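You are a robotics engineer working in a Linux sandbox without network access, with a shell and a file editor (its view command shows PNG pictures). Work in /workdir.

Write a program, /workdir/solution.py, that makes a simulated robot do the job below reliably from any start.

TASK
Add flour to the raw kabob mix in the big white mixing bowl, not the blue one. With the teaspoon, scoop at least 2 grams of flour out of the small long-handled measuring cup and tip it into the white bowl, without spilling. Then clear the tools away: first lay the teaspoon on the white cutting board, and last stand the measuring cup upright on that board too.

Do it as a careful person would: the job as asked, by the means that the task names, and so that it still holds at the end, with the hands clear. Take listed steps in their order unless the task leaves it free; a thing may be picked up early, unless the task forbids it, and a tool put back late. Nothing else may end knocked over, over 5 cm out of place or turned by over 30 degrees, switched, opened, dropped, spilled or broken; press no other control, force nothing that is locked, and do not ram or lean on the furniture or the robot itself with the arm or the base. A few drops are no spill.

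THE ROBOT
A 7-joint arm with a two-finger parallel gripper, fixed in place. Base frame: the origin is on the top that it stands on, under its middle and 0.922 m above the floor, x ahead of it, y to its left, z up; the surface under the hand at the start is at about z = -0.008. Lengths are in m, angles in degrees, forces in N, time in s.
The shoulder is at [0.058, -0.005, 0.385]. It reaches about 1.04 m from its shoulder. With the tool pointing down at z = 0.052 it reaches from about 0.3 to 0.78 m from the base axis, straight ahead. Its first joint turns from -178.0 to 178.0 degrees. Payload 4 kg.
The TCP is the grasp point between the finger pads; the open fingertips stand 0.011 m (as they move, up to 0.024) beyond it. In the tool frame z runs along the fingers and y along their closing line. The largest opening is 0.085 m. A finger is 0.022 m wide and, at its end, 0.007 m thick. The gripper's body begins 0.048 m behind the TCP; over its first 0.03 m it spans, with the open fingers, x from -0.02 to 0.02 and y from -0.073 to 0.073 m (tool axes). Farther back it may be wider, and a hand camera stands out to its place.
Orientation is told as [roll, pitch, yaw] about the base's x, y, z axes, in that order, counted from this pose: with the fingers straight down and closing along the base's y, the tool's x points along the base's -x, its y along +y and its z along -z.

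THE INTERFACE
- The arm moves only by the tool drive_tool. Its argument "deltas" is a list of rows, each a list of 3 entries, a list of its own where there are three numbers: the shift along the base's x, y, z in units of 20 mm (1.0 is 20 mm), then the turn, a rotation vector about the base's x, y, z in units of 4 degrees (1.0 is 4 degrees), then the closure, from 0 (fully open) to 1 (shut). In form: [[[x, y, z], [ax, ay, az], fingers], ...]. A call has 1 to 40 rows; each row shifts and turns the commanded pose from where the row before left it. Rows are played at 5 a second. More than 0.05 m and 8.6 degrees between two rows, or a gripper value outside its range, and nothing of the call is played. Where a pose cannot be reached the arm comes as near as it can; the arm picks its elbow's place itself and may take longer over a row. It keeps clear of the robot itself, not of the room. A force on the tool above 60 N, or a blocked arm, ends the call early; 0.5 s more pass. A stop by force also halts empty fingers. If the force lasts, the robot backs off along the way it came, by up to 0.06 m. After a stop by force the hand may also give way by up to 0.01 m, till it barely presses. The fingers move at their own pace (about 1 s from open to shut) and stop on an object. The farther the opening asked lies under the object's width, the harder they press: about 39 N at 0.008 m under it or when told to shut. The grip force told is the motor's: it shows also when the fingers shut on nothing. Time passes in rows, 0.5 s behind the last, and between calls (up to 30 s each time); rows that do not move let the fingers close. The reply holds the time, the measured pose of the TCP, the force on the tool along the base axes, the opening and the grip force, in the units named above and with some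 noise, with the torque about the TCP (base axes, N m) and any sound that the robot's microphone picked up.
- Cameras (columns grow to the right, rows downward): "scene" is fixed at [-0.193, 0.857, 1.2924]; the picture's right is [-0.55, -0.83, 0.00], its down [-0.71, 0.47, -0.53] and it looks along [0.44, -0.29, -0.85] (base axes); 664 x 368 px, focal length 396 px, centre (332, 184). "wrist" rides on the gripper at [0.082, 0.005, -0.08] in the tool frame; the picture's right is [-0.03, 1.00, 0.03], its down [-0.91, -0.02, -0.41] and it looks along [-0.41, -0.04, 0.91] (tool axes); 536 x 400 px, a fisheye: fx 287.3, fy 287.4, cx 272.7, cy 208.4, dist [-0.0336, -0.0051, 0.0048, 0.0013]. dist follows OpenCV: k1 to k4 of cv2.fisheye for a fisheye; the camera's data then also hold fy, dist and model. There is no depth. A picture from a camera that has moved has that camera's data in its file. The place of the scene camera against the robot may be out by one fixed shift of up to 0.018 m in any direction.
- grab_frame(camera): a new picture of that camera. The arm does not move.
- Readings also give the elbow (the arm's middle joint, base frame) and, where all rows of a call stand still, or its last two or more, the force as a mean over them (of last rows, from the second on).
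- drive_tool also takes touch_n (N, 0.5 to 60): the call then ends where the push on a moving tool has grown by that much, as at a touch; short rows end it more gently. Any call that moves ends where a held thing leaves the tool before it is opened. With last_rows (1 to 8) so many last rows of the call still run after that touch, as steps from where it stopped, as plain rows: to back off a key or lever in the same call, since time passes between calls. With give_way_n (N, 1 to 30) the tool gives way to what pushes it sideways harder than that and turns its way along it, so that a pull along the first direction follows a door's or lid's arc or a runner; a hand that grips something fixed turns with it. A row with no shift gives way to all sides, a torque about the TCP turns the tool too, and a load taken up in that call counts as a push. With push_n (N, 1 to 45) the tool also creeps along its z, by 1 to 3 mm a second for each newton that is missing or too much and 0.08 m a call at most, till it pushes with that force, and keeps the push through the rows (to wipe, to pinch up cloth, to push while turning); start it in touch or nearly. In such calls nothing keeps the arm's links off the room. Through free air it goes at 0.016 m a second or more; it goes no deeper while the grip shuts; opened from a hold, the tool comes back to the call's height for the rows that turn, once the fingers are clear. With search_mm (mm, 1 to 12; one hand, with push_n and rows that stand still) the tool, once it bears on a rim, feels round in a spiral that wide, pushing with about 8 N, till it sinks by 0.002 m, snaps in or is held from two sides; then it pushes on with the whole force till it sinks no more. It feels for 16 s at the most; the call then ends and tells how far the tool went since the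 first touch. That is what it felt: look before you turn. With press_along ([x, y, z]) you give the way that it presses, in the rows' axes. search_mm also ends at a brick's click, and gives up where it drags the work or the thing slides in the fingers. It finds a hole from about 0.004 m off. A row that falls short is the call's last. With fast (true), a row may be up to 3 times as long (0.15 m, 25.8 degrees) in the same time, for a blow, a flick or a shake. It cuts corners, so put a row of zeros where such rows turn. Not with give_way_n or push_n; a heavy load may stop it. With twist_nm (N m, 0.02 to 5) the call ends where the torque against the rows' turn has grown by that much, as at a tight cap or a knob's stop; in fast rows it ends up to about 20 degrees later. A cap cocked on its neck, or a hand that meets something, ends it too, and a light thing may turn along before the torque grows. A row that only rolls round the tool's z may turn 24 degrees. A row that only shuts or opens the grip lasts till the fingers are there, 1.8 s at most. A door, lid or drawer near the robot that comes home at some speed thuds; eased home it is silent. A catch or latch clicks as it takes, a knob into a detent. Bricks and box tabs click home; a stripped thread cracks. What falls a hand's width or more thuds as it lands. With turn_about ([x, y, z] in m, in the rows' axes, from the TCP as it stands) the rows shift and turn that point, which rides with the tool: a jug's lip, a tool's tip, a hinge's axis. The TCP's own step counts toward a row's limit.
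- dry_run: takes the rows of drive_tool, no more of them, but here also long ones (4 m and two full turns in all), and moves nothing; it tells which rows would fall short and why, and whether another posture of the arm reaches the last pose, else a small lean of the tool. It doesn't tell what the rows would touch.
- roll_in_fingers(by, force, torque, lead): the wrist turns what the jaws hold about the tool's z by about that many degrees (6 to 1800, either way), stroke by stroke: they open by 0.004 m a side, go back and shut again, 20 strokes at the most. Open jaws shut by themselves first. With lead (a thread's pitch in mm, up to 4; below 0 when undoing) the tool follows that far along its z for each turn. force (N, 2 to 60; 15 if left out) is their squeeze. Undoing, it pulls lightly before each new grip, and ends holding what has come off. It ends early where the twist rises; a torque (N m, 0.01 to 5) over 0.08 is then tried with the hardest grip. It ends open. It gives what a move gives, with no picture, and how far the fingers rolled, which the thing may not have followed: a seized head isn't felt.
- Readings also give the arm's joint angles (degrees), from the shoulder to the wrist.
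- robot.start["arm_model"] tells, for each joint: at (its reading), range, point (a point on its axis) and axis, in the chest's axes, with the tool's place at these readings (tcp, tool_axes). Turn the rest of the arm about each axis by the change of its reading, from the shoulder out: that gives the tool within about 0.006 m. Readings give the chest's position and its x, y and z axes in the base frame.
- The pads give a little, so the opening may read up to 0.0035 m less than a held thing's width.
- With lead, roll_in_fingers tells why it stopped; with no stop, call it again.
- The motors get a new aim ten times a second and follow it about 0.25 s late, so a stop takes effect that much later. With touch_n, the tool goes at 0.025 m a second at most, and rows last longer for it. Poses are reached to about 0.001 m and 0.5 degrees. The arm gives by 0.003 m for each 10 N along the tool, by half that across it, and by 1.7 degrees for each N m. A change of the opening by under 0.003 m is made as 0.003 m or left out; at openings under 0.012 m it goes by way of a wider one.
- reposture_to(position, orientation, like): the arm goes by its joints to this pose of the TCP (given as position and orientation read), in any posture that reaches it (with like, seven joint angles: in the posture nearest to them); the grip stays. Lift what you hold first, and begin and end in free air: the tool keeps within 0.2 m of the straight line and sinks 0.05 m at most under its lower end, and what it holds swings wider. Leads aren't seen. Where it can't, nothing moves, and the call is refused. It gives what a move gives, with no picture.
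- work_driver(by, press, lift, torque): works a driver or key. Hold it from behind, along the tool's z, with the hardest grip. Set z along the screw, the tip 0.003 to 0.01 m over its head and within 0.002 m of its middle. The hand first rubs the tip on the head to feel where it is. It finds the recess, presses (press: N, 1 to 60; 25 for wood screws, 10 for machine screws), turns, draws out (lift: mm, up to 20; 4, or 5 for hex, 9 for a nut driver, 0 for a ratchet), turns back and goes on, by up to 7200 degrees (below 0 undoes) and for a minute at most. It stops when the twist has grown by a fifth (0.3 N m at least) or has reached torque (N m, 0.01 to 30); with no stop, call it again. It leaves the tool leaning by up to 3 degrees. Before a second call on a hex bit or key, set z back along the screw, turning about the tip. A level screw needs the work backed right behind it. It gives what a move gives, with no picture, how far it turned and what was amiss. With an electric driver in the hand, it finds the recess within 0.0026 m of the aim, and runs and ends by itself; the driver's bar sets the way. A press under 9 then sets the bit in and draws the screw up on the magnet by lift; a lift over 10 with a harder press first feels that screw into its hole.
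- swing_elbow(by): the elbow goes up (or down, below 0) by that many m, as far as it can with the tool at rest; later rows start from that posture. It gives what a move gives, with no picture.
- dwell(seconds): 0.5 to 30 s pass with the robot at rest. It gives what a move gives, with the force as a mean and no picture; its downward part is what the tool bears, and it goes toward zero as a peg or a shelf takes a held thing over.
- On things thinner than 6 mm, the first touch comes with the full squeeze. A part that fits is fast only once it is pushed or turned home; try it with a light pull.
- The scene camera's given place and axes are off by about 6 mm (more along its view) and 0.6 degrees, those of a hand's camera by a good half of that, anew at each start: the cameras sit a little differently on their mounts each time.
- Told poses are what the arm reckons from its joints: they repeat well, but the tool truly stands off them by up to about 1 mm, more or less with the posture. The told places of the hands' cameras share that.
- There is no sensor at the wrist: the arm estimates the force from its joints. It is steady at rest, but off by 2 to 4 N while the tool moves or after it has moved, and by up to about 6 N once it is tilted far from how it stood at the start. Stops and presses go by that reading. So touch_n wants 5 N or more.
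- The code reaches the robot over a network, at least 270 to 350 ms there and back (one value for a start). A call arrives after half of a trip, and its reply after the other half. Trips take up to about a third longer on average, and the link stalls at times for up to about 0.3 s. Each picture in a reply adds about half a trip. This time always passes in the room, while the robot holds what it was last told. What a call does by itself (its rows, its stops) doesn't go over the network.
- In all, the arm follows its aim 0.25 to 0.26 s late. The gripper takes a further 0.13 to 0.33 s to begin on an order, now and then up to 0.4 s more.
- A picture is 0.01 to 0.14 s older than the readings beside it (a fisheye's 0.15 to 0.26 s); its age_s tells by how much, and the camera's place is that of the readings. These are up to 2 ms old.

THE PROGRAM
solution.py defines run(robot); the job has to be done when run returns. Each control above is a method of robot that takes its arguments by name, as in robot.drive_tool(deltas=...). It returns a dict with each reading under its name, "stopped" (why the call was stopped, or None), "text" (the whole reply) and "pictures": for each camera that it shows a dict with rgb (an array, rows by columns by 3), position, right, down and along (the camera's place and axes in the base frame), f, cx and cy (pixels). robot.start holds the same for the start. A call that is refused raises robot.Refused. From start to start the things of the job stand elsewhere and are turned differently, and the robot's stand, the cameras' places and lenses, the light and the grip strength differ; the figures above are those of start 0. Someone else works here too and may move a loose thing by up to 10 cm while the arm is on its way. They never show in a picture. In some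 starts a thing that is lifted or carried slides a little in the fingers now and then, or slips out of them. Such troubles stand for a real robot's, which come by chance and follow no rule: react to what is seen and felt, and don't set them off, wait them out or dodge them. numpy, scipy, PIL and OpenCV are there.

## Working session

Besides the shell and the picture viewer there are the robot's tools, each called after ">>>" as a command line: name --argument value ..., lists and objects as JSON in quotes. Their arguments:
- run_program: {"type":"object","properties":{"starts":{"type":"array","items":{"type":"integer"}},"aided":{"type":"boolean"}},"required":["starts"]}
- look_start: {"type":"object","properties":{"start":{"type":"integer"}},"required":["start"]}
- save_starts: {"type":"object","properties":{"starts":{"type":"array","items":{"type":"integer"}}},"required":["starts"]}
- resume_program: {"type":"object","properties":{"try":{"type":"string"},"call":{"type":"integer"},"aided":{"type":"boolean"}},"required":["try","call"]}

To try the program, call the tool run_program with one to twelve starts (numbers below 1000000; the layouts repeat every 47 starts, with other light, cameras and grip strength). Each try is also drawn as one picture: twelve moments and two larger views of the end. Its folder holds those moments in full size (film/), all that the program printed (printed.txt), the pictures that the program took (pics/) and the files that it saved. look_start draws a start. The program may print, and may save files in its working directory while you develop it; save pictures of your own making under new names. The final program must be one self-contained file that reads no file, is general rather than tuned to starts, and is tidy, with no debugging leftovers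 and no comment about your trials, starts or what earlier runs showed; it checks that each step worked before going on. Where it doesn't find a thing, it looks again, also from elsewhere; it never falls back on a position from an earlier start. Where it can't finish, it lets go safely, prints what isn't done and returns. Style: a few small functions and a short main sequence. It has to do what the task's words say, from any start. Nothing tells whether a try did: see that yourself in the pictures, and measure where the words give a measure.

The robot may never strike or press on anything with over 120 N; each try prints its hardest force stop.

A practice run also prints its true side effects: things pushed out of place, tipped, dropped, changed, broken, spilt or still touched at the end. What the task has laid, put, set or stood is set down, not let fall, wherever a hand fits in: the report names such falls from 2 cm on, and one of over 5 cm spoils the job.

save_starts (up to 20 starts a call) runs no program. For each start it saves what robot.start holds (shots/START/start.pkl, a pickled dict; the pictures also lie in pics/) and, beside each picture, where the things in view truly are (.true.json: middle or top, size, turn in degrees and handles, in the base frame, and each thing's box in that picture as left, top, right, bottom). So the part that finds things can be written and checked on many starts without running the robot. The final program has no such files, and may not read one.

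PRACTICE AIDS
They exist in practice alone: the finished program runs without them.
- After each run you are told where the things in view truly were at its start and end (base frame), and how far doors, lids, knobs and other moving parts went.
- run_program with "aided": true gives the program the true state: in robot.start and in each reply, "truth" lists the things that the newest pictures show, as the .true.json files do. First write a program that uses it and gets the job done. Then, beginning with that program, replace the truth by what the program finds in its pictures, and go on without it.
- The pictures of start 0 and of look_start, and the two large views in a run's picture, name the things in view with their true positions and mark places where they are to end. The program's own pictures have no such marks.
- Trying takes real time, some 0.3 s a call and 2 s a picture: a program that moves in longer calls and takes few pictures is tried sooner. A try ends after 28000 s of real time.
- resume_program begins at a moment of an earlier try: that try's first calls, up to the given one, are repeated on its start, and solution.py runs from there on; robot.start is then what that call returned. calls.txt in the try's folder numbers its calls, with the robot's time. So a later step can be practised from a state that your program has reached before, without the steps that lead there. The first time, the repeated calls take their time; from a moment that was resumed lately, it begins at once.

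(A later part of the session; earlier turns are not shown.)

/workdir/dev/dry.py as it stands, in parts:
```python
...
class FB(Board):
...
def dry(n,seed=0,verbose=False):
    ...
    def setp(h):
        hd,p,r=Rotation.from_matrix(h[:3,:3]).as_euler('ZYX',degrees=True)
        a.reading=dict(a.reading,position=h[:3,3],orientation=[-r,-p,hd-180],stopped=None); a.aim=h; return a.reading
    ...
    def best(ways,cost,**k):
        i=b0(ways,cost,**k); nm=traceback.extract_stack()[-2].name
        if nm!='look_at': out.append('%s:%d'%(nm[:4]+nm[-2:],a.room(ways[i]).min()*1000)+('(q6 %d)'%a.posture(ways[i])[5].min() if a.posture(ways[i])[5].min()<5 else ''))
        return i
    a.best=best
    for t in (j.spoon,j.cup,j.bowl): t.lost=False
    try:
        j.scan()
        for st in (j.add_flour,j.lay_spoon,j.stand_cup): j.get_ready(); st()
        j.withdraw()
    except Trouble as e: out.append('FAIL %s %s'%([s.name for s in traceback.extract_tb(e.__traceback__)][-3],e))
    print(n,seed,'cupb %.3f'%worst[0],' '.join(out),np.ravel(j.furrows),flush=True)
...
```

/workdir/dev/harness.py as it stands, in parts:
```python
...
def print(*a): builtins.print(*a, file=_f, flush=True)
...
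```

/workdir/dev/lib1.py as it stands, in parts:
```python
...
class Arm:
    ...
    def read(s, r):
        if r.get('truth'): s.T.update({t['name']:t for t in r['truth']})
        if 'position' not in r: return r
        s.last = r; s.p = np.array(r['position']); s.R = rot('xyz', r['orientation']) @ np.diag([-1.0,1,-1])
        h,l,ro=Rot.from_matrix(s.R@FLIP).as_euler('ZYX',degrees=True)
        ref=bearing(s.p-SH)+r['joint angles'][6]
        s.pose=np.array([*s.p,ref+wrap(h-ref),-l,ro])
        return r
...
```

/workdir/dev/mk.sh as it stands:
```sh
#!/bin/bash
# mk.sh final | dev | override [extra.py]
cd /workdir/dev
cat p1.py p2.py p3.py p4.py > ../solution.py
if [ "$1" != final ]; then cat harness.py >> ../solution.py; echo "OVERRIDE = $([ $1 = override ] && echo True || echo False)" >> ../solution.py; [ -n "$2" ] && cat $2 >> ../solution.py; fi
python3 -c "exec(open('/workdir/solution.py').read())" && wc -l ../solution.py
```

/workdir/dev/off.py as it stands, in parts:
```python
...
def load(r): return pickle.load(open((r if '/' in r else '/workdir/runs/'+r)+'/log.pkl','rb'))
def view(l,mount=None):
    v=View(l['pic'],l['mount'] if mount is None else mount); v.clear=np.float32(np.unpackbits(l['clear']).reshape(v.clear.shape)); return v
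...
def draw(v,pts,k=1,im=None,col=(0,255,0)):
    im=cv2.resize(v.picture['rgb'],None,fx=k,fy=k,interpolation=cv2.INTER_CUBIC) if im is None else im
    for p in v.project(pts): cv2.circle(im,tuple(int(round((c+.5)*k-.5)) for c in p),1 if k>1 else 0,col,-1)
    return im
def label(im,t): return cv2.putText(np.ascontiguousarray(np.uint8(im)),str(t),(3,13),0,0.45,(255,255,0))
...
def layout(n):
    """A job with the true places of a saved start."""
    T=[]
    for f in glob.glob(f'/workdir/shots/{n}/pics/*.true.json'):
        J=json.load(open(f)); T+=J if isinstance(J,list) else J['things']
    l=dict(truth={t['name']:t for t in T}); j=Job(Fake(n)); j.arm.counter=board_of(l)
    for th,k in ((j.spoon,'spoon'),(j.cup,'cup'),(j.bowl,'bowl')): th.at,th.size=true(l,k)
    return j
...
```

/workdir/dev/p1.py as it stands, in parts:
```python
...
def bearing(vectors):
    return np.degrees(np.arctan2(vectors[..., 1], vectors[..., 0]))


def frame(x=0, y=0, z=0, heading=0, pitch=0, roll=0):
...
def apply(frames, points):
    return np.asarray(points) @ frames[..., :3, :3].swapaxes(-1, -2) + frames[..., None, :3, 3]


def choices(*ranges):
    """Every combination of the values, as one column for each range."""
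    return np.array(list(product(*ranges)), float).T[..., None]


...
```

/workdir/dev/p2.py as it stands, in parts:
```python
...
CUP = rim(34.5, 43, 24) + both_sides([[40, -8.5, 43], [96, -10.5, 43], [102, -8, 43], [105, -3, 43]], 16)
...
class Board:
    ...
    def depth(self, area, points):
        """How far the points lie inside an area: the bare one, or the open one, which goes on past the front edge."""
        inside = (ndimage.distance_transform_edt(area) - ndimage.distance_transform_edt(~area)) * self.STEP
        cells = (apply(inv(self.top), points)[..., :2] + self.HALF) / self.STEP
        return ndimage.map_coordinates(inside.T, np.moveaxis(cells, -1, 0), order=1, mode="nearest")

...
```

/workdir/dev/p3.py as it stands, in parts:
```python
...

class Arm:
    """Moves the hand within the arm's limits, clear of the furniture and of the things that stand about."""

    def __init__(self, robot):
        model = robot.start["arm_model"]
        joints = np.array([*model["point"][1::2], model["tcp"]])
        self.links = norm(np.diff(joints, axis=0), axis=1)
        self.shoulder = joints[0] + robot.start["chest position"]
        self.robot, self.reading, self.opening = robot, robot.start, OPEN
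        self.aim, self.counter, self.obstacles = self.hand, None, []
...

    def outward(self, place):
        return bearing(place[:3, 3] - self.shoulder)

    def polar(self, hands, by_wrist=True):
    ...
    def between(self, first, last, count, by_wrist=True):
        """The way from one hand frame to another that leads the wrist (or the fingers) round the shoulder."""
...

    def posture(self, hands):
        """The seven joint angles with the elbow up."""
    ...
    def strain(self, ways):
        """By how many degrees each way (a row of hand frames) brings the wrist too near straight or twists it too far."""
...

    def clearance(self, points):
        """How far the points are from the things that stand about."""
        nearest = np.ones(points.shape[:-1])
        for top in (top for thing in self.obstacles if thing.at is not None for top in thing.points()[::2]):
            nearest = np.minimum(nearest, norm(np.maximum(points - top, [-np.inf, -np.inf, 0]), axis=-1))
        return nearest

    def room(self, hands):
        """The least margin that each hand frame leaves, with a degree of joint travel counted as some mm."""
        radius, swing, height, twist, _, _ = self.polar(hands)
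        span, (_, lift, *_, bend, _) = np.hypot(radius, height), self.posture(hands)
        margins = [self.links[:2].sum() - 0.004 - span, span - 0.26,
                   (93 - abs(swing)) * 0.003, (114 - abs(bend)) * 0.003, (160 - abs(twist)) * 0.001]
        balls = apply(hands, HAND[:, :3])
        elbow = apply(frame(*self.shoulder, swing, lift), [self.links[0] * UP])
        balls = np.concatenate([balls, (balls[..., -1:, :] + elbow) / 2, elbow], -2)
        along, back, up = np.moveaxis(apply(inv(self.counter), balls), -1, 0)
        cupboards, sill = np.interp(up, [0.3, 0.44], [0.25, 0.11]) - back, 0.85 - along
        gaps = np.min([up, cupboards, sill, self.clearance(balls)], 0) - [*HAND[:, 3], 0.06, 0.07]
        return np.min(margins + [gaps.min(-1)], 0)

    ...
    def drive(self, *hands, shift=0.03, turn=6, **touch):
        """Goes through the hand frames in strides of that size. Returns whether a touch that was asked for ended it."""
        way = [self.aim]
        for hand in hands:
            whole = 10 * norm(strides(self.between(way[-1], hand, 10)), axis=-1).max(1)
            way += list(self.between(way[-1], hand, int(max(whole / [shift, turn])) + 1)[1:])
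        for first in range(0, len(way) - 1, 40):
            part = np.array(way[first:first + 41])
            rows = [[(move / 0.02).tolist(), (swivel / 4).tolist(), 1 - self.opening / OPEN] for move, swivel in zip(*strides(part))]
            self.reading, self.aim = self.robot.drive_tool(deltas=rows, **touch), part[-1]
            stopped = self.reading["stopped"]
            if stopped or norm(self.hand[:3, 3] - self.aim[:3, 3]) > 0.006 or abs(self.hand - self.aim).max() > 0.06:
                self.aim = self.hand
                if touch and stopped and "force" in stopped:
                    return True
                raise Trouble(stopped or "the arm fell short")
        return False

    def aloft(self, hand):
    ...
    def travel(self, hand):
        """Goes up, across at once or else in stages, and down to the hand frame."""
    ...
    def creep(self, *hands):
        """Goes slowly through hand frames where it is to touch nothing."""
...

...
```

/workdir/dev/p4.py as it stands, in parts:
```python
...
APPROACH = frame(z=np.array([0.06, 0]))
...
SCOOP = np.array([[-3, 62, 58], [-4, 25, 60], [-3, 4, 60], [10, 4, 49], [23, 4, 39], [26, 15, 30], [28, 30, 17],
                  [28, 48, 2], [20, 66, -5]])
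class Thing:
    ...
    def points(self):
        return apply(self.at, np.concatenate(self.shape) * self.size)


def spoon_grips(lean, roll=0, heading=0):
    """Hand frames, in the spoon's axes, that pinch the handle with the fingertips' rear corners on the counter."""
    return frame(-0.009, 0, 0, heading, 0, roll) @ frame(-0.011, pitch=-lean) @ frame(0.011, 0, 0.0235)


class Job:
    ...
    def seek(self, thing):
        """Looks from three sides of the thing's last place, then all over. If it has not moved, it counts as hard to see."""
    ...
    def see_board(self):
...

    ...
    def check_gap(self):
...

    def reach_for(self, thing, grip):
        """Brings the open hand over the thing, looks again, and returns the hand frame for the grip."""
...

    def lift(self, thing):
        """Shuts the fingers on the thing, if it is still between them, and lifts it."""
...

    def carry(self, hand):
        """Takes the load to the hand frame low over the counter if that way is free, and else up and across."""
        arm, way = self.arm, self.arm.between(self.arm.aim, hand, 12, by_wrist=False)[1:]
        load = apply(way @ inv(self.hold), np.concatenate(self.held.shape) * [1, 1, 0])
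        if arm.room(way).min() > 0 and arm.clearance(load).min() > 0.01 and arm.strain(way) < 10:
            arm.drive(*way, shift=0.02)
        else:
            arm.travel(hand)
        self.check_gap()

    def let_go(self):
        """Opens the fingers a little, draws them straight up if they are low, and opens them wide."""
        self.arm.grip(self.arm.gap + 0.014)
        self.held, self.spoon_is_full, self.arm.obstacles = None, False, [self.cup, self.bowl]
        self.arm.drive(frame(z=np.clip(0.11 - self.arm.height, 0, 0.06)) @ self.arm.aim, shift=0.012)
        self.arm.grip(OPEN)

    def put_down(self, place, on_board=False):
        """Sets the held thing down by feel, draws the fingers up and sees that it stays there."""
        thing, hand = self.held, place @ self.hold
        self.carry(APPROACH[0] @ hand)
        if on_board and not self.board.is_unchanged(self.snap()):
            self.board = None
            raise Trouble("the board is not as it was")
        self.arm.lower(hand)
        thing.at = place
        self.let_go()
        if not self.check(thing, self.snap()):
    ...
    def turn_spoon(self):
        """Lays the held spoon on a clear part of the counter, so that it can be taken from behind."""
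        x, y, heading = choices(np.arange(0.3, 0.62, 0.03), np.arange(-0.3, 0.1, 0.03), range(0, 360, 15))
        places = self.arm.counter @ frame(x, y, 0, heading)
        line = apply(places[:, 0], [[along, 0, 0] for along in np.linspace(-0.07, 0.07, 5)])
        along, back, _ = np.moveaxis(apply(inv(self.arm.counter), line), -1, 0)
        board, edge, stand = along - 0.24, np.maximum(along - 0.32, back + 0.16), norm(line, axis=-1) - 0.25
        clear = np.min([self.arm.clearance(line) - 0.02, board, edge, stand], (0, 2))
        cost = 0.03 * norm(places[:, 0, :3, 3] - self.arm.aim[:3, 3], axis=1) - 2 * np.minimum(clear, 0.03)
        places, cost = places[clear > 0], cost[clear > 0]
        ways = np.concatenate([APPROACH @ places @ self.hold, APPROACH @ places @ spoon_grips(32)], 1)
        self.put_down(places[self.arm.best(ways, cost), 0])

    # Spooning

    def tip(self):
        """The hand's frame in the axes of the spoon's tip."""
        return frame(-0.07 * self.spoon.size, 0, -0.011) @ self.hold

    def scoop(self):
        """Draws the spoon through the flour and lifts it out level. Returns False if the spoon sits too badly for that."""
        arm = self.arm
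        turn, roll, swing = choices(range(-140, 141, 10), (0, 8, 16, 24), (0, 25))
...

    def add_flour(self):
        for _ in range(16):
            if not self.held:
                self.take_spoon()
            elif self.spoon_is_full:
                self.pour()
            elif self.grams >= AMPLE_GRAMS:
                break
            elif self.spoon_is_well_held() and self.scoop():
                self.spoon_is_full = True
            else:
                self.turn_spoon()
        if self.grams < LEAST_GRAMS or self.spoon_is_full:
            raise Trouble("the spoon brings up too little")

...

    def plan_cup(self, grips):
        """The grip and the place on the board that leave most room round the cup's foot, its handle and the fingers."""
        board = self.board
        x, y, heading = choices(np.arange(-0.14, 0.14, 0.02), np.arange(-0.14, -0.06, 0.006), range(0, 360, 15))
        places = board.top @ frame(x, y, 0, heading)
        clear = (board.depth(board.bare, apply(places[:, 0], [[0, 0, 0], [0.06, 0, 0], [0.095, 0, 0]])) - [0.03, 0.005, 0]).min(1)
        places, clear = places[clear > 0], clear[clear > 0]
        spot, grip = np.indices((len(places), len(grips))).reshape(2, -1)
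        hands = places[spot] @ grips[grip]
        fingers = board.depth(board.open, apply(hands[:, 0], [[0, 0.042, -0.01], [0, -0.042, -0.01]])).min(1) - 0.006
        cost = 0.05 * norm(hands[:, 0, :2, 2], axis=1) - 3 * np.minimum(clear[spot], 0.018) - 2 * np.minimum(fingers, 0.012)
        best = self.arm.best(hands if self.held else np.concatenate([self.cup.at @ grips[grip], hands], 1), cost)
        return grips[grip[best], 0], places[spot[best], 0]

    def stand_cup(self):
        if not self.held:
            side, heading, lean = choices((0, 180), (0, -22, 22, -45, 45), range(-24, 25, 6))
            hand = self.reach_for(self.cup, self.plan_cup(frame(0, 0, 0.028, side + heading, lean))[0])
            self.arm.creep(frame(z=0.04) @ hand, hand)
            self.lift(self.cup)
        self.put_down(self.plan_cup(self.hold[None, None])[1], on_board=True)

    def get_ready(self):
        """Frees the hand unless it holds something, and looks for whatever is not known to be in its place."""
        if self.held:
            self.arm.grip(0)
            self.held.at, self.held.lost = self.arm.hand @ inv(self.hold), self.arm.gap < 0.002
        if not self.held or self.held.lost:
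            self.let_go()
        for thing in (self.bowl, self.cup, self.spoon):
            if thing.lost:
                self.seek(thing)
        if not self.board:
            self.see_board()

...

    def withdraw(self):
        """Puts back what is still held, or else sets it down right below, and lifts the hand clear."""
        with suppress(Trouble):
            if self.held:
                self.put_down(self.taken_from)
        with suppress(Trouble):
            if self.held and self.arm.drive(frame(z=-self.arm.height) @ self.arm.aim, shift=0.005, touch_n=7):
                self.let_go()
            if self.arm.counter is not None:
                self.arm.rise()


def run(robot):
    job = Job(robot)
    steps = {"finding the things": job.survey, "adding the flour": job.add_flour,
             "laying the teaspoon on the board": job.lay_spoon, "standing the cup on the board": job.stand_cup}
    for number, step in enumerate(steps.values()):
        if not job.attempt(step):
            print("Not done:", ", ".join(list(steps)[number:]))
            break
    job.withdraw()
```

View /workdir/runs/022_start104/film.png

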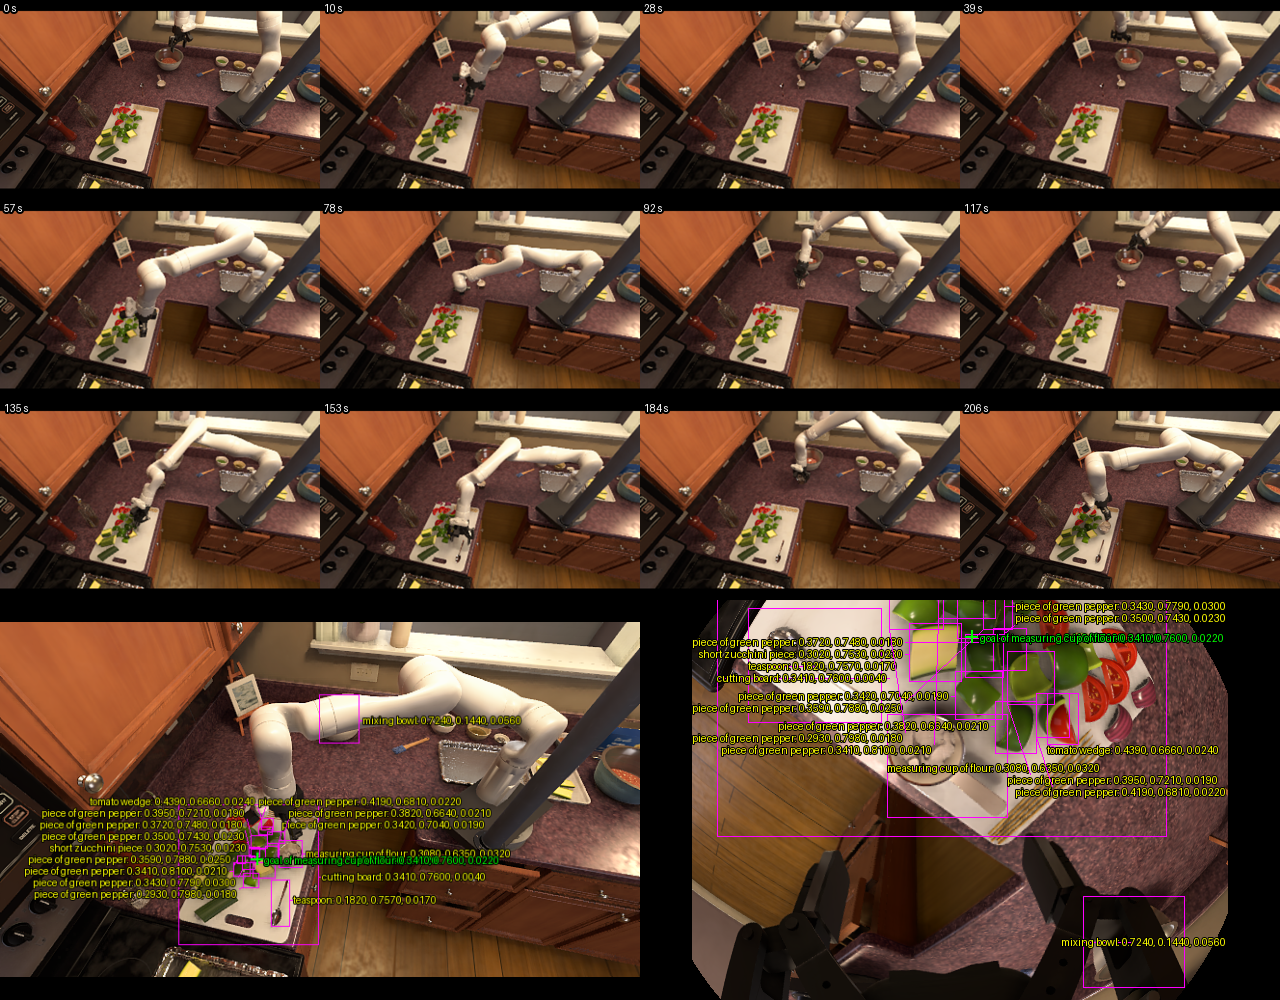

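```bash
cd /workdir/dev && tail -22 ../runs/022_start100/dbg.txt | cut -c1-160; tail -22 ../runs/022_start100/calls.txt | cut -c1-200; cat > t23.py <<'E'
from off import *
ims=[]
for r in ('022_start100','021_start21'):
    L=load(r)
    for i in range(len(L)-3,len(L)):
        l=L[i]; v=view(l); at,size=l['est']['measuring cup']
        im=draw(v,apply(at,np.concatenate(CUP)*size)); ims.append(label(im,'%s %d %s %.4f'%(r,i,l['tag'],l['gap'])))
cv2.imwrite('m.png',np.vstack([np.hstack(ims[i:i+3]) for i in range(0,6,3)])[...,::-1])
E
python3 t23.py
```

```text
#27 attempt/add_flour/pour 279.5 [-27  56 -40  98 -17  14  83] 0.006
    weigh 1.87
    best lay_spoon room 27 [[-49.0, 33.0, 88.0], [-54.0, 30.0, 94.0]]
#28 attempt/lay_spoon/put_down 293.6 [ 70  69 -23  64 -11  26  65] 0.006
    unchanged 1.0 12204
    lower 1.5
#29 attempt/lay_spoon/put_down 308.3 [ 70  69 -24  64 -10  26  64] 0.0852
    check teaspoon True [0.55] (array([-0.105, -0.121]), 0.997) 5
#30 get_ready/see_board/look_at 317.5 [83 58 -1 44 -4 67 19] 0.0852
#31 get_ready/see_board/look_at 321.1 [ 77  44   0  72   4  52 -20] 0.0852
    best plan_cup room 9 [[0.0, 43.0, -40.0], [-0.0, 63.0, -121.0]]
#32 stand_cup/reach_for/insist 328.8 [ 46  60   0  72   0  49 -39] 0.0852
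    check measuring cup True [0.45] (array([ 0.422, -0.11 ]), 0.991) 0
#33 stand_cup/lift/insist 333.1 [ 46  65   0  72   0  43 -39] 0.0852
    check measuring cup True [0.51] (array([ 0.422, -0.111]), 0.991) 0
    best plan_cup room 31 [[0.0, 63.0, -122.0], [0.0, 63.0, -122.0]]
#34 attempt/stand_cup/put_down 343.9 [  86   70   14   43  -14   67 -116] 0.0692
    unchanged 0.95 11332
    lower 23.9
#35 attempt/stand_cup/put_down 358.2 [  86   70   14   43  -14   68 -116] 0.0836
    check measuring cup True [0.34] (array([ 0.015, -0.117]), 0.991) 0
END 360.4 5.289833165009514
112 314.4 s drive_tool
113 317.5 s reposture_to
114 317.8 s grab_frame
115 321.1 s reposture_to
116 321.4 s grab_frame
117 326.9 s reposture_to
118 328.8 s drive_tool
119 329.1 s grab_frame
120 333.1 s drive_tool
121 333.4 s grab_frame
122 335.7 s drive_tool
123 338.1 s drive_tool
124 343.9 s drive_tool
125 344.3 s grab_frame
126 349.8 s drive_tool
127 351.5 s drive_tool
128 353.3 s drive_tool
129 355.1 s drive_tool
130 356.8 s drive_tool
131 358.2 s drive_tool
132 358.5 s grab_frame
133 360.4 s drive_tool
```

View /workdir/dev/m.png

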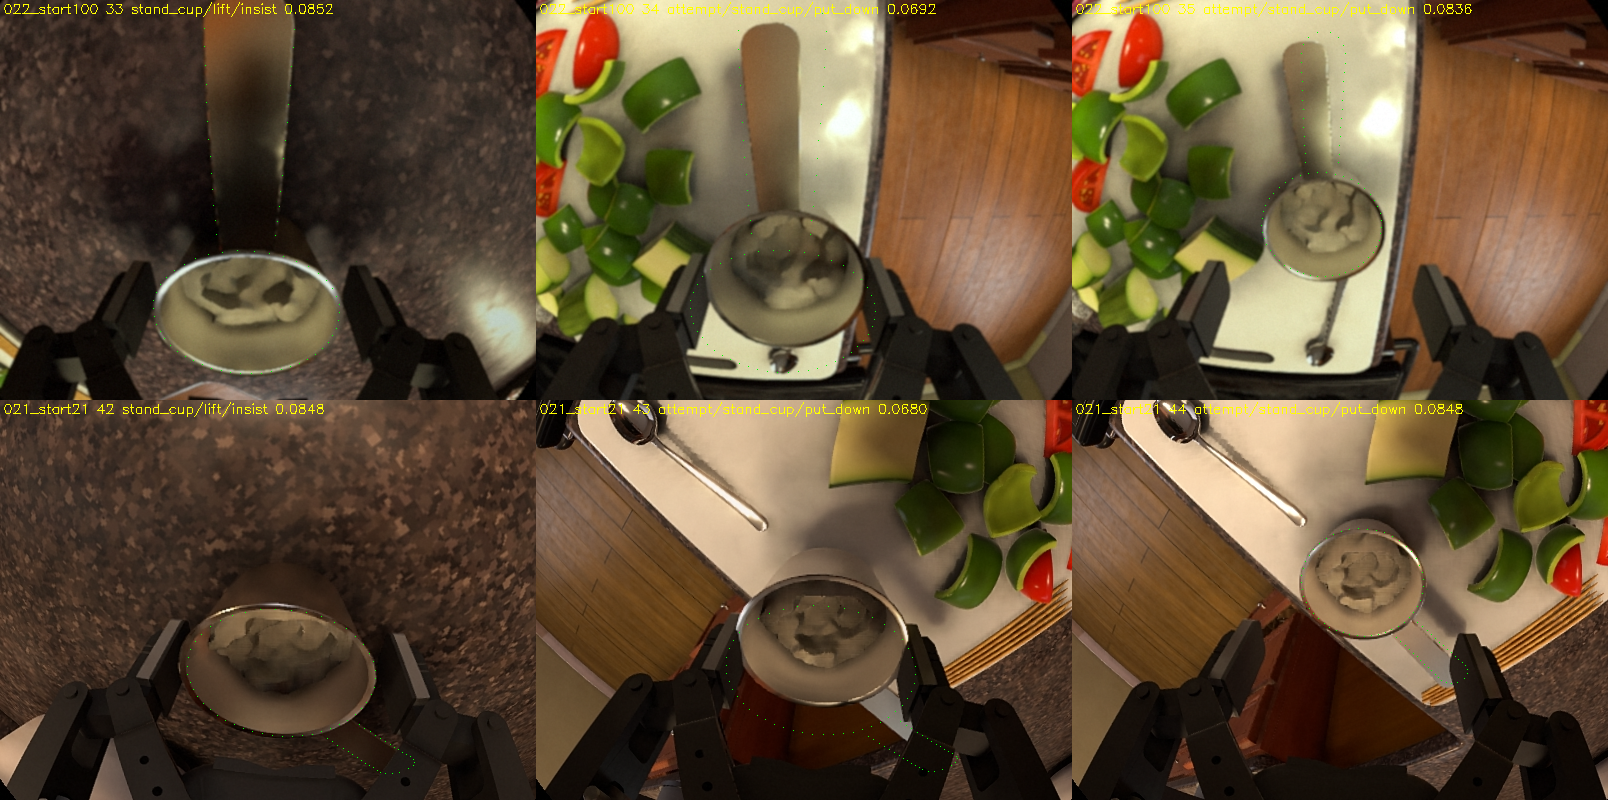

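```bash
cd /workdir/dev && cp p3.py old/p3_r22.py && cp p4.py old/p4_r22.py && python3 - <<'E'
s=open('p3.py').read()
def rep(a,b):
    global s
    assert s.count(a)==1,(s.count(a),a)
    s=s.replace(a,b)
rep('''    def outward(self, place):
        return bearing(place[:3, 3] - self.shoulder)
''','''    def outward(self, places):
        return bearing(places[..., :3, 3] - self.shoulder)

    def distance(self, places):
        return norm(places[..., :2, 3] - self.shoulder[:2], axis=-1)
''')
rep('''    def clearance(self, points):
        """How far the points are from the things that stand about."""
        nearest = np.ones(points.shape[:-1])
        for top in (top for thing in self.obstacles if thing.at is not None for top in thing.points()[::2]):
            nearest = np.minimum(nearest, norm(np.maximum(points - top, [-np.inf, -np.inf, 0]), axis=-1))
        return nearest

''','''    def footing(self, points):
        """How far the points lie behind the counter's front edge, which turns a corner beside the board."""
        along, back, _ = np.moveaxis(apply(inv(self.counter), points), -1, 0)
        return np.maximum(along - 0.32, back + 0.16)

''')
rep('''self.clearance(balls)''','''clearance(balls, self.obstacles)''')
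rep('''class Arm:
''','''def clearance(points, things):
    """How far the points are from the things' outlines and from the walls under them."""
    nearest = np.ones(points.shape[:-1])
    for top in (top for thing in things if thing.at is not None for top in thing.points()[::2]):
        nearest = np.minimum(nearest, norm(np.maximum(points - top, [-np.inf, -np.inf, 0]), axis=-1))
    return nearest


class Arm:
''')
open('p3.py','w').write(s)

s=open('p4.py').read()
rep('''        return apply(self.at, np.concatenate(self.shape) * self.size)
''','''        return apply(self.at, np.concatenate(self.shape) * self.size)

    def footprints(self, places):
        return apply(places, np.concatenate(self.shape)[::3] * [1, 1, 0])
''')
a=s.index('    def carry(self, hand):'); b=s.index('    def let_go(self):')
s=s[:a]+'''    def carry(self, hand):
        """Takes the load to the hand frame in a low arc that stays over the counter or, if none is free, up and across."""
        arm, direct = self.arm, self.arm.between(self.arm.aim, hand, 16, by_wrist=False)
        out, up = choices(np.arange(0, 0.13, 0.02), np.arange(0, 0.13, 0.03))
        bulge, swing = np.sin(np.linspace(0, np.pi, 17)), np.radians(arm.outward(direct))
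        ways = (frame(out * bulge * np.cos(swing), out * bulge * np.sin(swing), up * bulge) @ direct)[:, 1:]
        load = self.held.footprints(ways @ inv(self.hold))
        free = (arm.room(ways).min(1) > 0) & (clearance(load, arm.obstacles).min((1, 2)) > 0.01) & (arm.strain(ways) < 10)
        cost = np.ravel(up + 0.3 * out) - 3 * np.minimum(arm.footing(load.mean(2)).min(1), 0.04)
        if free.any():
            arm.drive(*ways[free][np.argmin(cost[free])], shift=0.025)
        else:
            arm.travel(hand)
        self.check_gap()

    def free_places(self, thing):
        """Frames for the thing on the counter beside the board, and how much room (3 cm at most) each leaves round it."""
        x, y, heading = choices(np.arange(0.27, 0.62, 0.03), np.arange(-0.3, 0.1, 0.03), range(0, 360, 15))
        places = self.arm.counter @ frame(x, y, 0, heading)
        points = thing.footprints(places[:, 0])
        others = clearance(points, [self.cup if thing is self.spoon else self.spoon]) - 0.015
        bowl, stand = norm(points - self.bowl.at[:3, 3], axis=-1) - 0.14, norm(points, axis=-1) - 0.24
        board = apply(inv(self.arm.counter), points)[..., 0] - 0.23
        clear = np.min([others, bowl, stand, board, self.arm.footing(points)], (0, 2))
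        return places[clear > 0], np.minimum(clear[clear > 0], 0.03)

'''+s[b:]
a=s.index('        x, y, heading = choices(np.arange(0.3, 0.62, 0.03)'); b=s.index('        ways = np.concatenate([APPROACH @ places @ self.hold, APPROACH')
s=s[:a]+'''        places, clear = self.free_places(self.spoon)
        cost = 0.03 * norm(places[:, 0, :3, 3] - self.arm.aim[:3, 3], axis=1) - 2 * clear
'''+s[b:]
a=s.index('    def plan_cup(self, grips):'); b=s.index('    def get_ready(self):')
s=s[:a]+'''    def stand_cup(self):
        x, y, heading = choices(np.arange(-0.14, 0.14, 0.02), np.arange(-0.14, -0.06, 0.006), range(0, 360, 15))
        places = self.board.top @ frame(x, y, 0, heading)
        foot_and_handle = apply(places[:, 0], [[0, 0, 0], [0.06, 0, 0], [0.095, 0, 0]])
        clear = (self.board.depth(self.board.bare, foot_and_handle) - [0.03, 0.005, 0]).min(1)
        self.move_cup(places[clear > 0], np.minimum(clear[clear > 0], 0.018), on_board=True)

'''+s[b:]
rep('''    # Spooning
''','''    def plan_cup(self, grips, places, clear, on_board):
        """The grip and the place that keep the hand upright and leave most room round the cup and the fingers."""
        place, grip = np.indices((len(places), len(grips))).reshape(2, -1)
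        hands = places[place] @ grips[grip]
        cost = 0.05 * norm(hands[:, 0, :2, 2], axis=1) - 3 * clear[place]
        if on_board:
            fingers = apply(hands[:, 0], [[0, 0.042, -0.01], [0, -0.042, -0.01]])
            cost -= 2 * np.minimum(self.board.depth(self.board.open, fingers).min(1), 0.018)
        best = self.arm.best(hands if self.held else np.concatenate([self.cup.at @ grips[grip], hands], 1), cost)
        return grips[grip[best], 0], places[place[best], 0]

    def move_cup(self, places, clear, on_board=False):
        """Takes the cup round its body and stands it in the best of the places."""
        if not self.held:
            side, heading, lean = choices((0, 180), (0, -22, 22, -45, 45), range(-24, 25, 6))
            grip, _ = self.plan_cup(frame(0, 0, 0.028, side + heading, lean), places, clear, on_board)
            hand = self.reach_for(self.cup, grip)
            self.arm.creep(frame(z=0.04) @ hand, hand)
            self.lift(self.cup)
        _, place = self.plan_cup(self.hold[None, None], places, clear, on_board)
        self.put_down(place, on_board)

    # Spooning
''')
rep('''    def add_flour(self):
''','''    def make_room(self):
        """Stands the cup farther off if it is too near the arm to scoop from."""
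        if self.held or self.arm.distance(self.cup.at) < 0.36:
            places, clear = self.free_places(self.cup)
            far = self.arm.distance(places[:, 0]) > 0.43
            self.move_cup(places[far], clear[far])

    def add_flour(self):
''')
a=s.index('    def get_ready(self):')
s=s[:a]+'''    def get_ready(self, things):
        """Frees the hand unless it holds something, and looks for those of the things whose place is not known."""
        if self.held:
            self.arm.grip(0)
            self.held.at, self.held.lost = self.arm.hand @ inv(self.hold), self.arm.gap < 0.002
        if not self.held or self.held.lost:
            self.let_go()
        for thing in things:
            if thing.lost:
                self.seek(thing)
        if not self.board:
            self.see_board()

    def attempt(self, step, *things):
        """Does a step that needs the things, anew after each trouble. Returns whether it worked in the end."""
        for _ in range(10):
            try:
                if things:
                    self.get_ready(things)
                step()
                return True
            except Trouble as trouble:
                print("Trouble:", trouble)
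        self.withdraw()
        return False

'''+s[s.index('    def withdraw(self):'):s.index('def run(robot):')]+'''def run(robot):
    job = Job(robot)
    if not job.attempt(job.survey):
        print("Not done: the whole job")
        return
    job.attempt(job.make_room, job.bowl, job.cup, job.spoon)
    if not job.attempt(job.add_flour, job.bowl, job.cup, job.spoon):
        print("Not done: adding the flour")
    if not job.attempt(job.lay_spoon, job.spoon):
        print("Not done: laying the teaspoon on the board")
    if not job.attempt(job.stand_cup, job.cup):
        print("Not done: standing the cup on the board")
    job.withdraw()
'''
open('p4.py','w').write(s)
s=open('dry.py').read()
s=s.replace("for st in (j.add_flour,j.lay_spoon,j.stand_cup): j.get_ready(); st()","for st in (j.make_room,j.add_flour,j.lay_spoon,j.stand_cup):\n            j.get_ready(()); st()\n            if st==j.make_room: out.append('cup r %.2f %s'%(a.distance(j.cup.at),(inv(B)@j.cup.at)[:2,3].round(2)))")
s=s.replace("            setp(h)\n        return False","            setp(h)\n        if j.held:\n            f=min(a.footing(j.held.footprints(h@inv(j.hold)).mean(0)[None])[0] for h in H)\n            if f<.015: out.append('VOID:%s:%d'%([s.name for s in traceback.extract_stack()][-2],f*1000))\n        return False")
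open('dry.py','w').write(s)
E
time OMP_NUM_THREADS=1 timeout 560 python3 dry.py 'range(36)' '[0]' 2>&1 | cut -c1-200
```

```text
0 0 cupb 0.119 cup r 0.66 [ 0.47 -0.06] takeon:17 scooop:26 way_ur:47 lay_on:29 planup:9 planup:34 [-80.]
1 0 cupb 0.208 cup r 0.58 [ 0.45 -0.25] takeon:19 turnon:17 takeon:17 scooop:26 way_ur:26 lay_on:24 planup:5 planup:23 [50.]
2 0 cupb 0.055 cup r 0.59 [ 0.53 -0.1 ] takeon:17(q6 -11) scooop:26 way_ur:32 lay_on:29 planup:10 planup:34 [-100.]
3 0 cupb 0.083 cup r 0.53 [ 0.53 -0.2 ] takeon:17 scooop:26 way_ur:28 lay_on:29 planup:9 planup:28 [-110.]
4 0 cupb 0.164 cup r 0.58 [ 0.44 -0.17] takeon:5 scooop:26 way_ur:44 lay_on:29 planup:9 planup:32 [-100.]
5 0 cupb 0.055 cup r 0.72 [0.49 0.03] takeon:17(q6 -24) scooop:26 way_ur:23 lay_on:29 planup:7 planup:34 [-90.]
6 0 cupb 0.134 cup r 0.60 [ 0.42 -0.12] takeon:12(q6 -19) scooop:26 way_ur:37 lay_on:29 planup:9 planup:32 [-100.]
7 0 cupb 0.062 cup r 0.64 [ 0.45 -0.05] takeon:19 turnon:17 takeon:17 scooop:26 way_ur:40 lay_on:29 planup:10 planup:31 [-90.]
8 0 cupb 0.169 cup r 0.61 [ 0.44 -0.16] takeon:19 scooop:23 way_ur:31 lay_on:30 planup:7 planup:15 [-90.]
9 0 cupb 0.119 cup r 0.69 [ 0.49 -0.05] takeon:6 scooop:19 way_ur:25 lay_on:29 planup:9 planup:34 [80.]
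10 0 cupb 0.137 cup r 0.59 [ 0.43 -0.13] takeon:17 scooop:26 way_ur:25 lay_on:29 planup:9 planup:34 [-100.]
11 0 cupb 0.176 cup r 0.64 [ 0.48 -0.13] takeon:17(q6 -13) scooop:25 way_ur:46 lay_on:29 planup:9 planup:17 [-90.]
12 0 cupb 0.130 cup r 0.61 [ 0.45 -0.13] takeon:17 scooop:26 way_ur:42 lay_on:29 planup:9 planup:33 [-100.]
13 0 cupb 0.119 cup r 0.42 [ 0.47 -0.28] takeon:19(q6 -37) scooop:23 way_ur:34 lay_on:30 planup:9 planup:34 [-100.]
14 0 cupb 0.071 cup r 0.65 [ 0.46 -0.03] takeon:0 scooop:26 way_ur:36 lay_on:29 planup:9 planup:34 [-90.]
15 0 cupb 0.131 cup r 0.47 [ 0.46 -0.27] takeon:19 turnon:17 takeon:17 scooop:20 way_ur:30 lay_on:29 planup:9 planup:25 [-80.]
16 0 cupb 0.105 cup r 0.72 [ 0.45 -0.02] takeon:19 scooop:23 way_ur:27 lay_on:30 planup:7 planup:34 [90.]
17 0 cupb 0.085 cup r 0.63 [ 0.46 -0.04] takeon:17 scooop:26 way_ur:38 lay_on:29 planup:9 planup:34 [-60.]
18 0 cupb 0.178 cup r 0.60 [ 0.48 -0.22] takeon:17 scooop:26 way_ur:37 lay_on:29 planup:5 planup:10 [-50.]
19 0 cupb 0.083 cup r 0.72 [ 0.45 -0.  ] takeon:19 turnon:17 takeon:17 scooop:26 way_ur:41 lay_on:29 planup:9 planup:34 [-100.]
20 0 cupb 0.091 cup r 0.71 [ 0.45 -0.03] takeon:13 scooop:8 way_ur:28 lay_on:30 planup:9 planup:33 [-110.]
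21 0 cupb 0.094 cup r 0.69 [ 0.46 -0.03] takeon:19 turnon:17 takeon:17 scooop:26 way_ur:24 lay_on:29 planup:9 planup:31 [-100.]
22 0 cupb 0.065 cup r 0.71 [0.46 0.02] takeon:19 turnon:17 takeon:17 scooop:25 way_ur:28 lay_on:29 planup:9 planup:33 [-100.]
23 0 cupb 0.124 cup r 0.60 [ 0.45 -0.12] takeon:19 scooop:16 way_ur:34 lay_on:30 planup:9 planup:27 [-50.]
24 0 cupb 0.122 cup r 0.69 [ 0.53 -0.07] takeon:19 turnon:17 takeon:17 scooop:26 way_ur:25 lay_on:29 planup:9 planup:34 [-100.]
25 0 cupb 0.089 cup r 0.74 [0.53 0.01] takeon:17 scooop:11 way_ur:25 lay_on:29 planup:7 planup:25 [-90.]
26 0 cupb 0.122 cup r 0.59 [ 0.47 -0.13] takeon:17 scooop:20 way_ur:44 lay_on:29 planup:9 planup:32 [-100.]
28 0 cupb 0.110 cup r 0.68 [ 0.44 -0.03] takeon:17 scooop:23 way_ur:27 lay_on:29 planup:10 planup:33 [-80.]
27 0 cupb 0.036 planup:7(q6 -3) planup:21 cup r 0.44 [0.45 0.09] takeon:19 turnon:17 takeon:17 scooop:20(q6 -24) way_ur:28 lay_on:29 planup:7 planup:33 [-130.]
29 0 cupb 0.099 cup r 0.58 [ 0.41 -0.1 ] takeon:17(q6 -24) scooop:26 way_ur:36 lay_on:29 planup:9 planup:33 [-100.]
30 0 cupb 0.163 cup r 0.69 [ 0.46 -0.13] takeon:19 turnon:17 takeon:17 scooop:26 way_ur:23 lay_on:29 planup:7 planup:11 [-100.]
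31 0 cupb 0.178 cup r 0.56 [ 0.44 -0.16] takeon:18 scooop:25 way_ur:20 lay_on:30 planup:10 planup:33 [-60.]
32 0 cupb 0.159 cup r 0.64 [ 0.49 -0.12] takeon:17 scooop:25 way_ur:36 lay_on:29 planup:9 planup:33 [-70.]
33 0 cupb 0.110 cup r 0.77 [0.43 0.03] takeon:17(q6 -12) scooop:15 way_ur:30 lay_on:29 planup:5 planup:33 [-90.]
34 0 cupb 0.056 cup r 0.55 [ 0.46 -0.15] takeon:0 scooop:23 VOID:rise:13 way_ur:23 lay_on:30 planup:9 planup:34 [60.]
35 0 cupb 0.134 cup r 0.67 [ 0.46 -0.07] takeon:17 scooop:26 way_ur:18 lay_on:29 planup:10 planup:31 [-80.]
real	0m41.214s
user	1m19.348s
sys	0m0.943s
```

```bash
cd /workdir/dev && cat > t24.py <<'E'
from off import *
j=layout(27); a=j.arm; j.hold=spoon_grips(32)
P,C=j.free_places(j.cup); uv=(inv(a.counter)@P[:,0])[:,:2,3].round(2)
for u,v in sorted(set(map(tuple,uv))):
    j.cup.at=a.counter@frame(u,v,0,90); r=a.distance(j.cup.at)
    if r<.36: continue
    turn, roll, swing = choices(range(-140, 141, 10), (0, 8, 16, 24), (0, 25))
    x, z, pitch = (np.interp(np.linspace(0, 8, 33), range(9), column) for column in SCOOP.T)
    steep, side = np.clip(pitch / 35, 0, 1), np.sign(turn)
    tips = (frame(heading=a.outward(j.cup.at) + turn - side * swing * (1 - steep)) @ frame(x / 1000, 0, z / 1000, 0, pitch) @ frame(z=-0.003, roll=-side * roll * steep) @ frame(z=0.003))
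    W=frame(*j.cup.at[:3, 3]) @ tips[:, ::4] @ j.tip()
    try: b=a.best(W, roll * 0.0015 + swing * 0.0002, per_strain=0.001)
    except Trouble: print(u,v,'none'); continue
    q=a.posture(W[b]); print(u,v,'r %.2f clear %.3f'%(r,C[(uv==(u,v)).all(1)].max()),turn[b],roll[b],swing[b],'room %.3f strain %.0f'%(a.room(W[b]).min(),a.strain(W[b])),'q4',q[3].max().round(),'q6',q[5].min().round(),'q7',abs(q[6]).max().round())
E
python3 t24.py
```

```text
0.27 -0.12 r 0.46 clear 0.006 [130.] [0.] [0.] room 0.009 strain 4 q4 116.0 q6 18.0 q7 154.0
0.27 -0.09 r 0.47 clear 0.001 [130.] [0.] [0.] room 0.007 strain 4 q4 114.0 q6 19.0 q7 154.0
0.27 0.03 r 0.53 clear 0.003 [-140.] [0.] [25.] room 0.020 strain 0 q4 107.0 q6 21.0 q7 144.0
0.27 0.06 r 0.54 clear 0.006 [-130.] [8.] [25.] room 0.022 strain 0 q4 106.0 q6 16.0 q7 144.0
0.27 0.09 r 0.56 clear 0.006 [-110.] [16.] [0.] room 0.001 strain 0 q4 104.0 q6 14.0 q7 142.0
0.3 -0.12 r 0.43 clear 0.006 [60.] [0.] [0.] room 0.015 strain 21 q4 120.0 q6 18.0 q7 171.0
0.3 0.06 r 0.52 clear 0.005 [-140.] [0.] [25.] room 0.002 strain 0 q4 108.0 q6 20.0 q7 144.0
0.3 0.09 r 0.54 clear 0.024 [-110.] [16.] [0.] room 0.005 strain 0 q4 109.0 q6 12.0 q7 144.0
0.33 -0.12 r 0.40 clear 0.008 [60.] [0.] [0.] room 0.006 strain 27 q4 125.0 q6 14.0 q7 177.0
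0.33 -0.09 r 0.41 clear 0.004 [-130.] [0.] [0.] room 0.009 strain 48 q4 125.0 q6 -25.0 q7 163.0
0.33 0.09 r 0.52 clear 0.000 [-140.] [8.] [25.] room 0.012 strain 33 q4 114.0 q6 -16.0 q7 157.0
0.36 -0.15 r 0.36 clear 0.008 [70.] [0.] [0.] room 0.002 strain 23 q4 127.0 q6 10.0 q7 173.0
0.36 -0.12 r 0.37 clear 0.021 [-140.] [0.] [0.] room 0.004 strain 66 q4 135.0 q6 -29.0 q7 178.0
0.36 -0.09 r 0.39 clear 0.022 [-130.] [0.] [0.] room 0.010 strain 59 q4 129.0 q6 -27.0 q7 173.0
0.36 -0.06 r 0.40 clear 0.002 [-120.] [0.] [0.] room 0.014 strain 7 q4 124.0 q6 15.0 q7 157.0
0.39 -0.09 r 0.36 clear 0.030 [-130.] [0.] [0.] room 0.009 strain 67 q4 134.0 q6 -28.0 q7 178.0
0.39 -0.06 r 0.38 clear 0.029 [-110.] [0.] [0.] room 0.006 strain 8 q4 125.0 q6 13.0 q7 158.0
0.39 -0.03 r 0.39 clear 0.017 [-110.] [0.] [0.] room 0.020 strain 6 q4 122.0 q6 16.0 q7 156.0
0.42 -0.03 r 0.37 clear 0.030 [-110.] [0.] [0.] room 0.022 strain 8 q4 126.0 q6 12.0 q7 158.0
0.42 -0.0 r 0.39 clear 0.020 [-110.] [0.] [0.] room 0.020 strain 6 q4 122.0 q6 15.0 q7 156.0
0.42 0.03 r 0.41 clear 0.003 [-120.] [0.] [0.] room 0.011 strain 6 q4 122.0 q6 17.0 q7 156.0
0.42 0.09 r 0.45 clear 0.007 [-130.] [8.] [0.] room 0.012 strain 55 q4 123.0 q6 -23.0 q7 172.0
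0.45 -0.0 r 0.37 clear 0.030 [-110.] [0.] [0.] room 0.021 strain 9 q4 126.0 q6 12.0 q7 159.0
0.45 0.03 r 0.39 clear 0.030 [-100.] [8.] [0.] room 0.014 strain 11 q4 126.0 q6 6.0 q7 156.0
0.45 0.06 r 0.41 clear 0.026 [-130.] [0.] [0.] room 0.007 strain 49 q4 125.0 q6 -25.0 q7 164.0
0.45 0.09 r 0.44 clear 0.030 [-130.] [8.] [25.] room 0.021 strain 63 q4 127.0 q6 -25.0 q7 178.0
0.48 0.03 r 0.37 clear 0.030 [-110.] [0.] [0.] room 0.005 strain 8 q4 126.0 q6 13.0 q7 158.0
0.48 0.06 r 0.39 clear 0.030 [-130.] [0.] [0.] room 0.007 strain 56 q4 128.0 q6 -26.0 q7 170.0
0.48 0.09 r 0.42 clear 0.030 [-140.] [0.] [25.] room 0.003 strain 53 q4 127.0 q6 -25.0 q7 168.0
0.51 0.06 none
0.51 0.09 none
0.54 0.09 r 0.39 clear 0.002 [-120.] [8.] [0.] room 0.000 strain 68 q4 132.0 q6 -28.0 q7 180.0
```

```bash
cd /workdir/dev && python3 - <<'E'
s=open('p4.py').read()
def rep(a,b):
    global s
    assert s.count(a)==1,(s.count(a),a)
    s=s.replace(a,b)
rep('''"""Frames for the thing on the counter beside the board, and how much room (3 cm at most) each leaves round it."""''','''"""Frames for the thing on the counter beside the board, with costs that favour the near and roomy ones."""''')
rep('''        return places[clear > 0], np.minimum(clear[clear > 0], 0.03)
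''','''        cost = 0.03 * norm(places[:, 0, :3, 3] - thing.at[:3, 3], axis=1) - 2 * np.minimum(clear, 0.025)
        return places[clear > 0], cost[clear > 0]
''')
rep('''        places, clear = self.free_places(self.spoon)
        cost = 0.03 * norm(places[:, 0, :3, 3] - self.arm.aim[:3, 3], axis=1) - 2 * clear
''','''        places, cost = self.free_places(self.spoon)
''')
rep('''def plan_cup(self, grips, places, clear, on_board):
        """The grip and the place that keep the hand upright and leave most room round the cup and the fingers."""''','''def plan_cup(self, grips, places, cost, on_board):
        """The grip and the place that cost little, keep the hand upright and leave room round the fingers."""''')
rep("axis=1) - 3 * clear[place]","axis=1) + cost[place]")
rep("def move_cup(self, places, clear, on_board=False):","def move_cup(self, places, cost, on_board=False):")
rep("lean), places, clear, on_board)","lean), places, cost, on_board)")
rep("None], places, clear, on_board)","None], places, cost, on_board)")
rep('''< 0.36:
            places, clear = self.free_places(self.cup)
            far = self.arm.distance(places[:, 0]) > 0.43
            self.move_cup(places[far], clear[far])''','''< 0.35:
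            places, cost = self.free_places(self.cup)
            far = self.arm.distance(places[:, 0]) > 0.375
            self.move_cup(places[far], cost[far])''')
rep("self.move_cup(places[clear > 0], np.minimum(clear[clear > 0], 0.018), on_board=True)","self.move_cup(places[clear > 0], -3 * np.minimum(clear[clear > 0], 0.018), on_board=True)")
open('p4.py','w').write(s)
E
OMP_NUM_THREADS=1 timeout 560 python3 dry.py '[27]' 'range(8)' 2 2>&1 | cut -c1-250;  OMP_NUM_THREADS=1 timeout 560 python3 dry.py 'range(36)' '[1,2,3]' 2 2>&1 | grep -e FAIL -e REACH -e VOID -e high -e Error | cut -c1-250; ./mk.sh dev
```

```text
27 0 cupb 0.035 planup:9(q6 -10) planup:23 cup r 0.38 [ 0.39 -0.06] takeon:19 turnon:17 takeon:17 scooop:6 way_ur:22 scooop:6 way_ur:22 lay_on:29 planup:9 planup:26 [-110. -110.]
27 1 cupb 0.027 planup:9(q6 -10) planup:22 cup r 0.39 [ 0.36 -0.09] takeon:19 turnon:17 takeon:17 scooop:10(q6 -26) way_ur:2 scooop:0(q6 -27) way_ur:17 lay_on:29 planup:9 planup:26 [-130. -120.]
27 2 cupb 0.035 planup:9(q6 2) planup:23 cup r 0.38 [ 0.39 -0.06] takeon:19 turnon:17 takeon:17 scooop:6 way_ur:22 scooop:6 way_ur:22 lay_on:29 planup:9 planup:26 [-110. -110.]
27 3 cupb 0.035 planup:9(q6 -10) planup:23 cup r 0.38 [ 0.39 -0.06] takeon:19 turnon:17 takeon:17 scooop:6 way_ur:16 scooop:6 way_ur:16 lay_on:29 planup:9 planup:26 [-110. -110.]
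27 4 cupb 0.040 planup:9(q6 -10) planup:22 cup r 0.39 [0.45 0.03] takeon:18 scooop:6(q6 -31) way_ur:18 scooop:14(q6 -33) way_ur:18 lay_on:30 planup:9 planup:26 [-120. -140.]
27 5 cupb 0.021 planup:9(q6 -10) planup:22 cup r 0.39 [0.45 0.03] takeon:19 scooop:0(q6 -48) way_ur:8 scooop:0(q6 -48) way_ur:8 lay_on:30 planup:9 planup:26 [-140. -140.]
27 7 cupb 0.035 planup:9(q6 -10) planup:23 cup r 0.38 [ 0.39 -0.06] takeon:19 turnon:17 takeon:17 scooop:6 way_ur:17 scooop:6 way_ur:17 lay_on:29 planup:9 planup:26 [-110. -110.]
27 6 cupb 0.035 planup:9(q6 3) planup:23 cup r 0.38 [ 0.39 -0.06] takeon:19 turnon:17 takeon:17 scooop:6 way_ur:22 scooop:6 way_ur:22 lay_on:29 planup:9 planup:26 [-110. -110.]
10 2 cupb 0.137 cup r 0.57 [ 0.36 -0.15] takeon:17 scooop:26 way_ur:25 scooop:26 VOID:travel:-4 VOID:creep:-4 VOID:scoop:-3 way_ur:25 VOID:pour:-1 lay_on:29 planup:9 planup:34 [-110.  -60.]
30 2 cupb 0.181 cup r 0.75 [ 0.52 -0.08] takeon:19 turnon:17 takeon:17 scooop:14 way_ur:23 scooop:14 way_ur:23 lay_on:29 planup:5 planup:17 high [-90. -90.]
33 2 cupb 0.190 cup r 0.85 [0.46 0.1 ] takeon:17(q6 -12) FAIL scoop the hand has no room []
34 2 cupb 0.056 cup r 0.54 [ 0.53 -0.18] takeon:0 scooop:21 VOID:rise:13 way_ur:23 scooop:18 way_ur:20 lay_on:30 planup:9 planup:34 [  60. -110.]
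25 3 cupb 0.174 cup r 0.74 [0.53 0.01] takeon:17 FAIL scoop the hand has no room []
34 3 cupb 0.056 cup r 0.55 [ 0.46 -0.15] takeon:0 scooop:23 VOID:rise:13 way_ur:36 scooop:18 way_ur:36 lay_on:30 planup:9 planup:34 [ -40. -130.]
1040 ../solution.py
```

```bash
cd /workdir/dev && python3 - <<'E'
s=open('p4.py').read()
a=s.index('    def make_room(self):'); b=s.index('    def add_flour(self):')
s=s[:a]+'''    def make_room(self):
        """Stands the cup elsewhere if it is too near the arm, or too far from it, to scoop from."""
        if self.held or not 0.35 < self.arm.distance(self.cup.at) < 0.8:
            places, cost = self.free_places(self.cup)
            distance = self.arm.distance(places[:, 0])
            handy = (0.375 < distance) & (distance < 0.7)
            self.move_cup(places[handy], cost[handy])

'''+s[b:]
open('p4.py','w').write(s)
E
./mk.sh dev
```

```text
1041 ../solution.py
```

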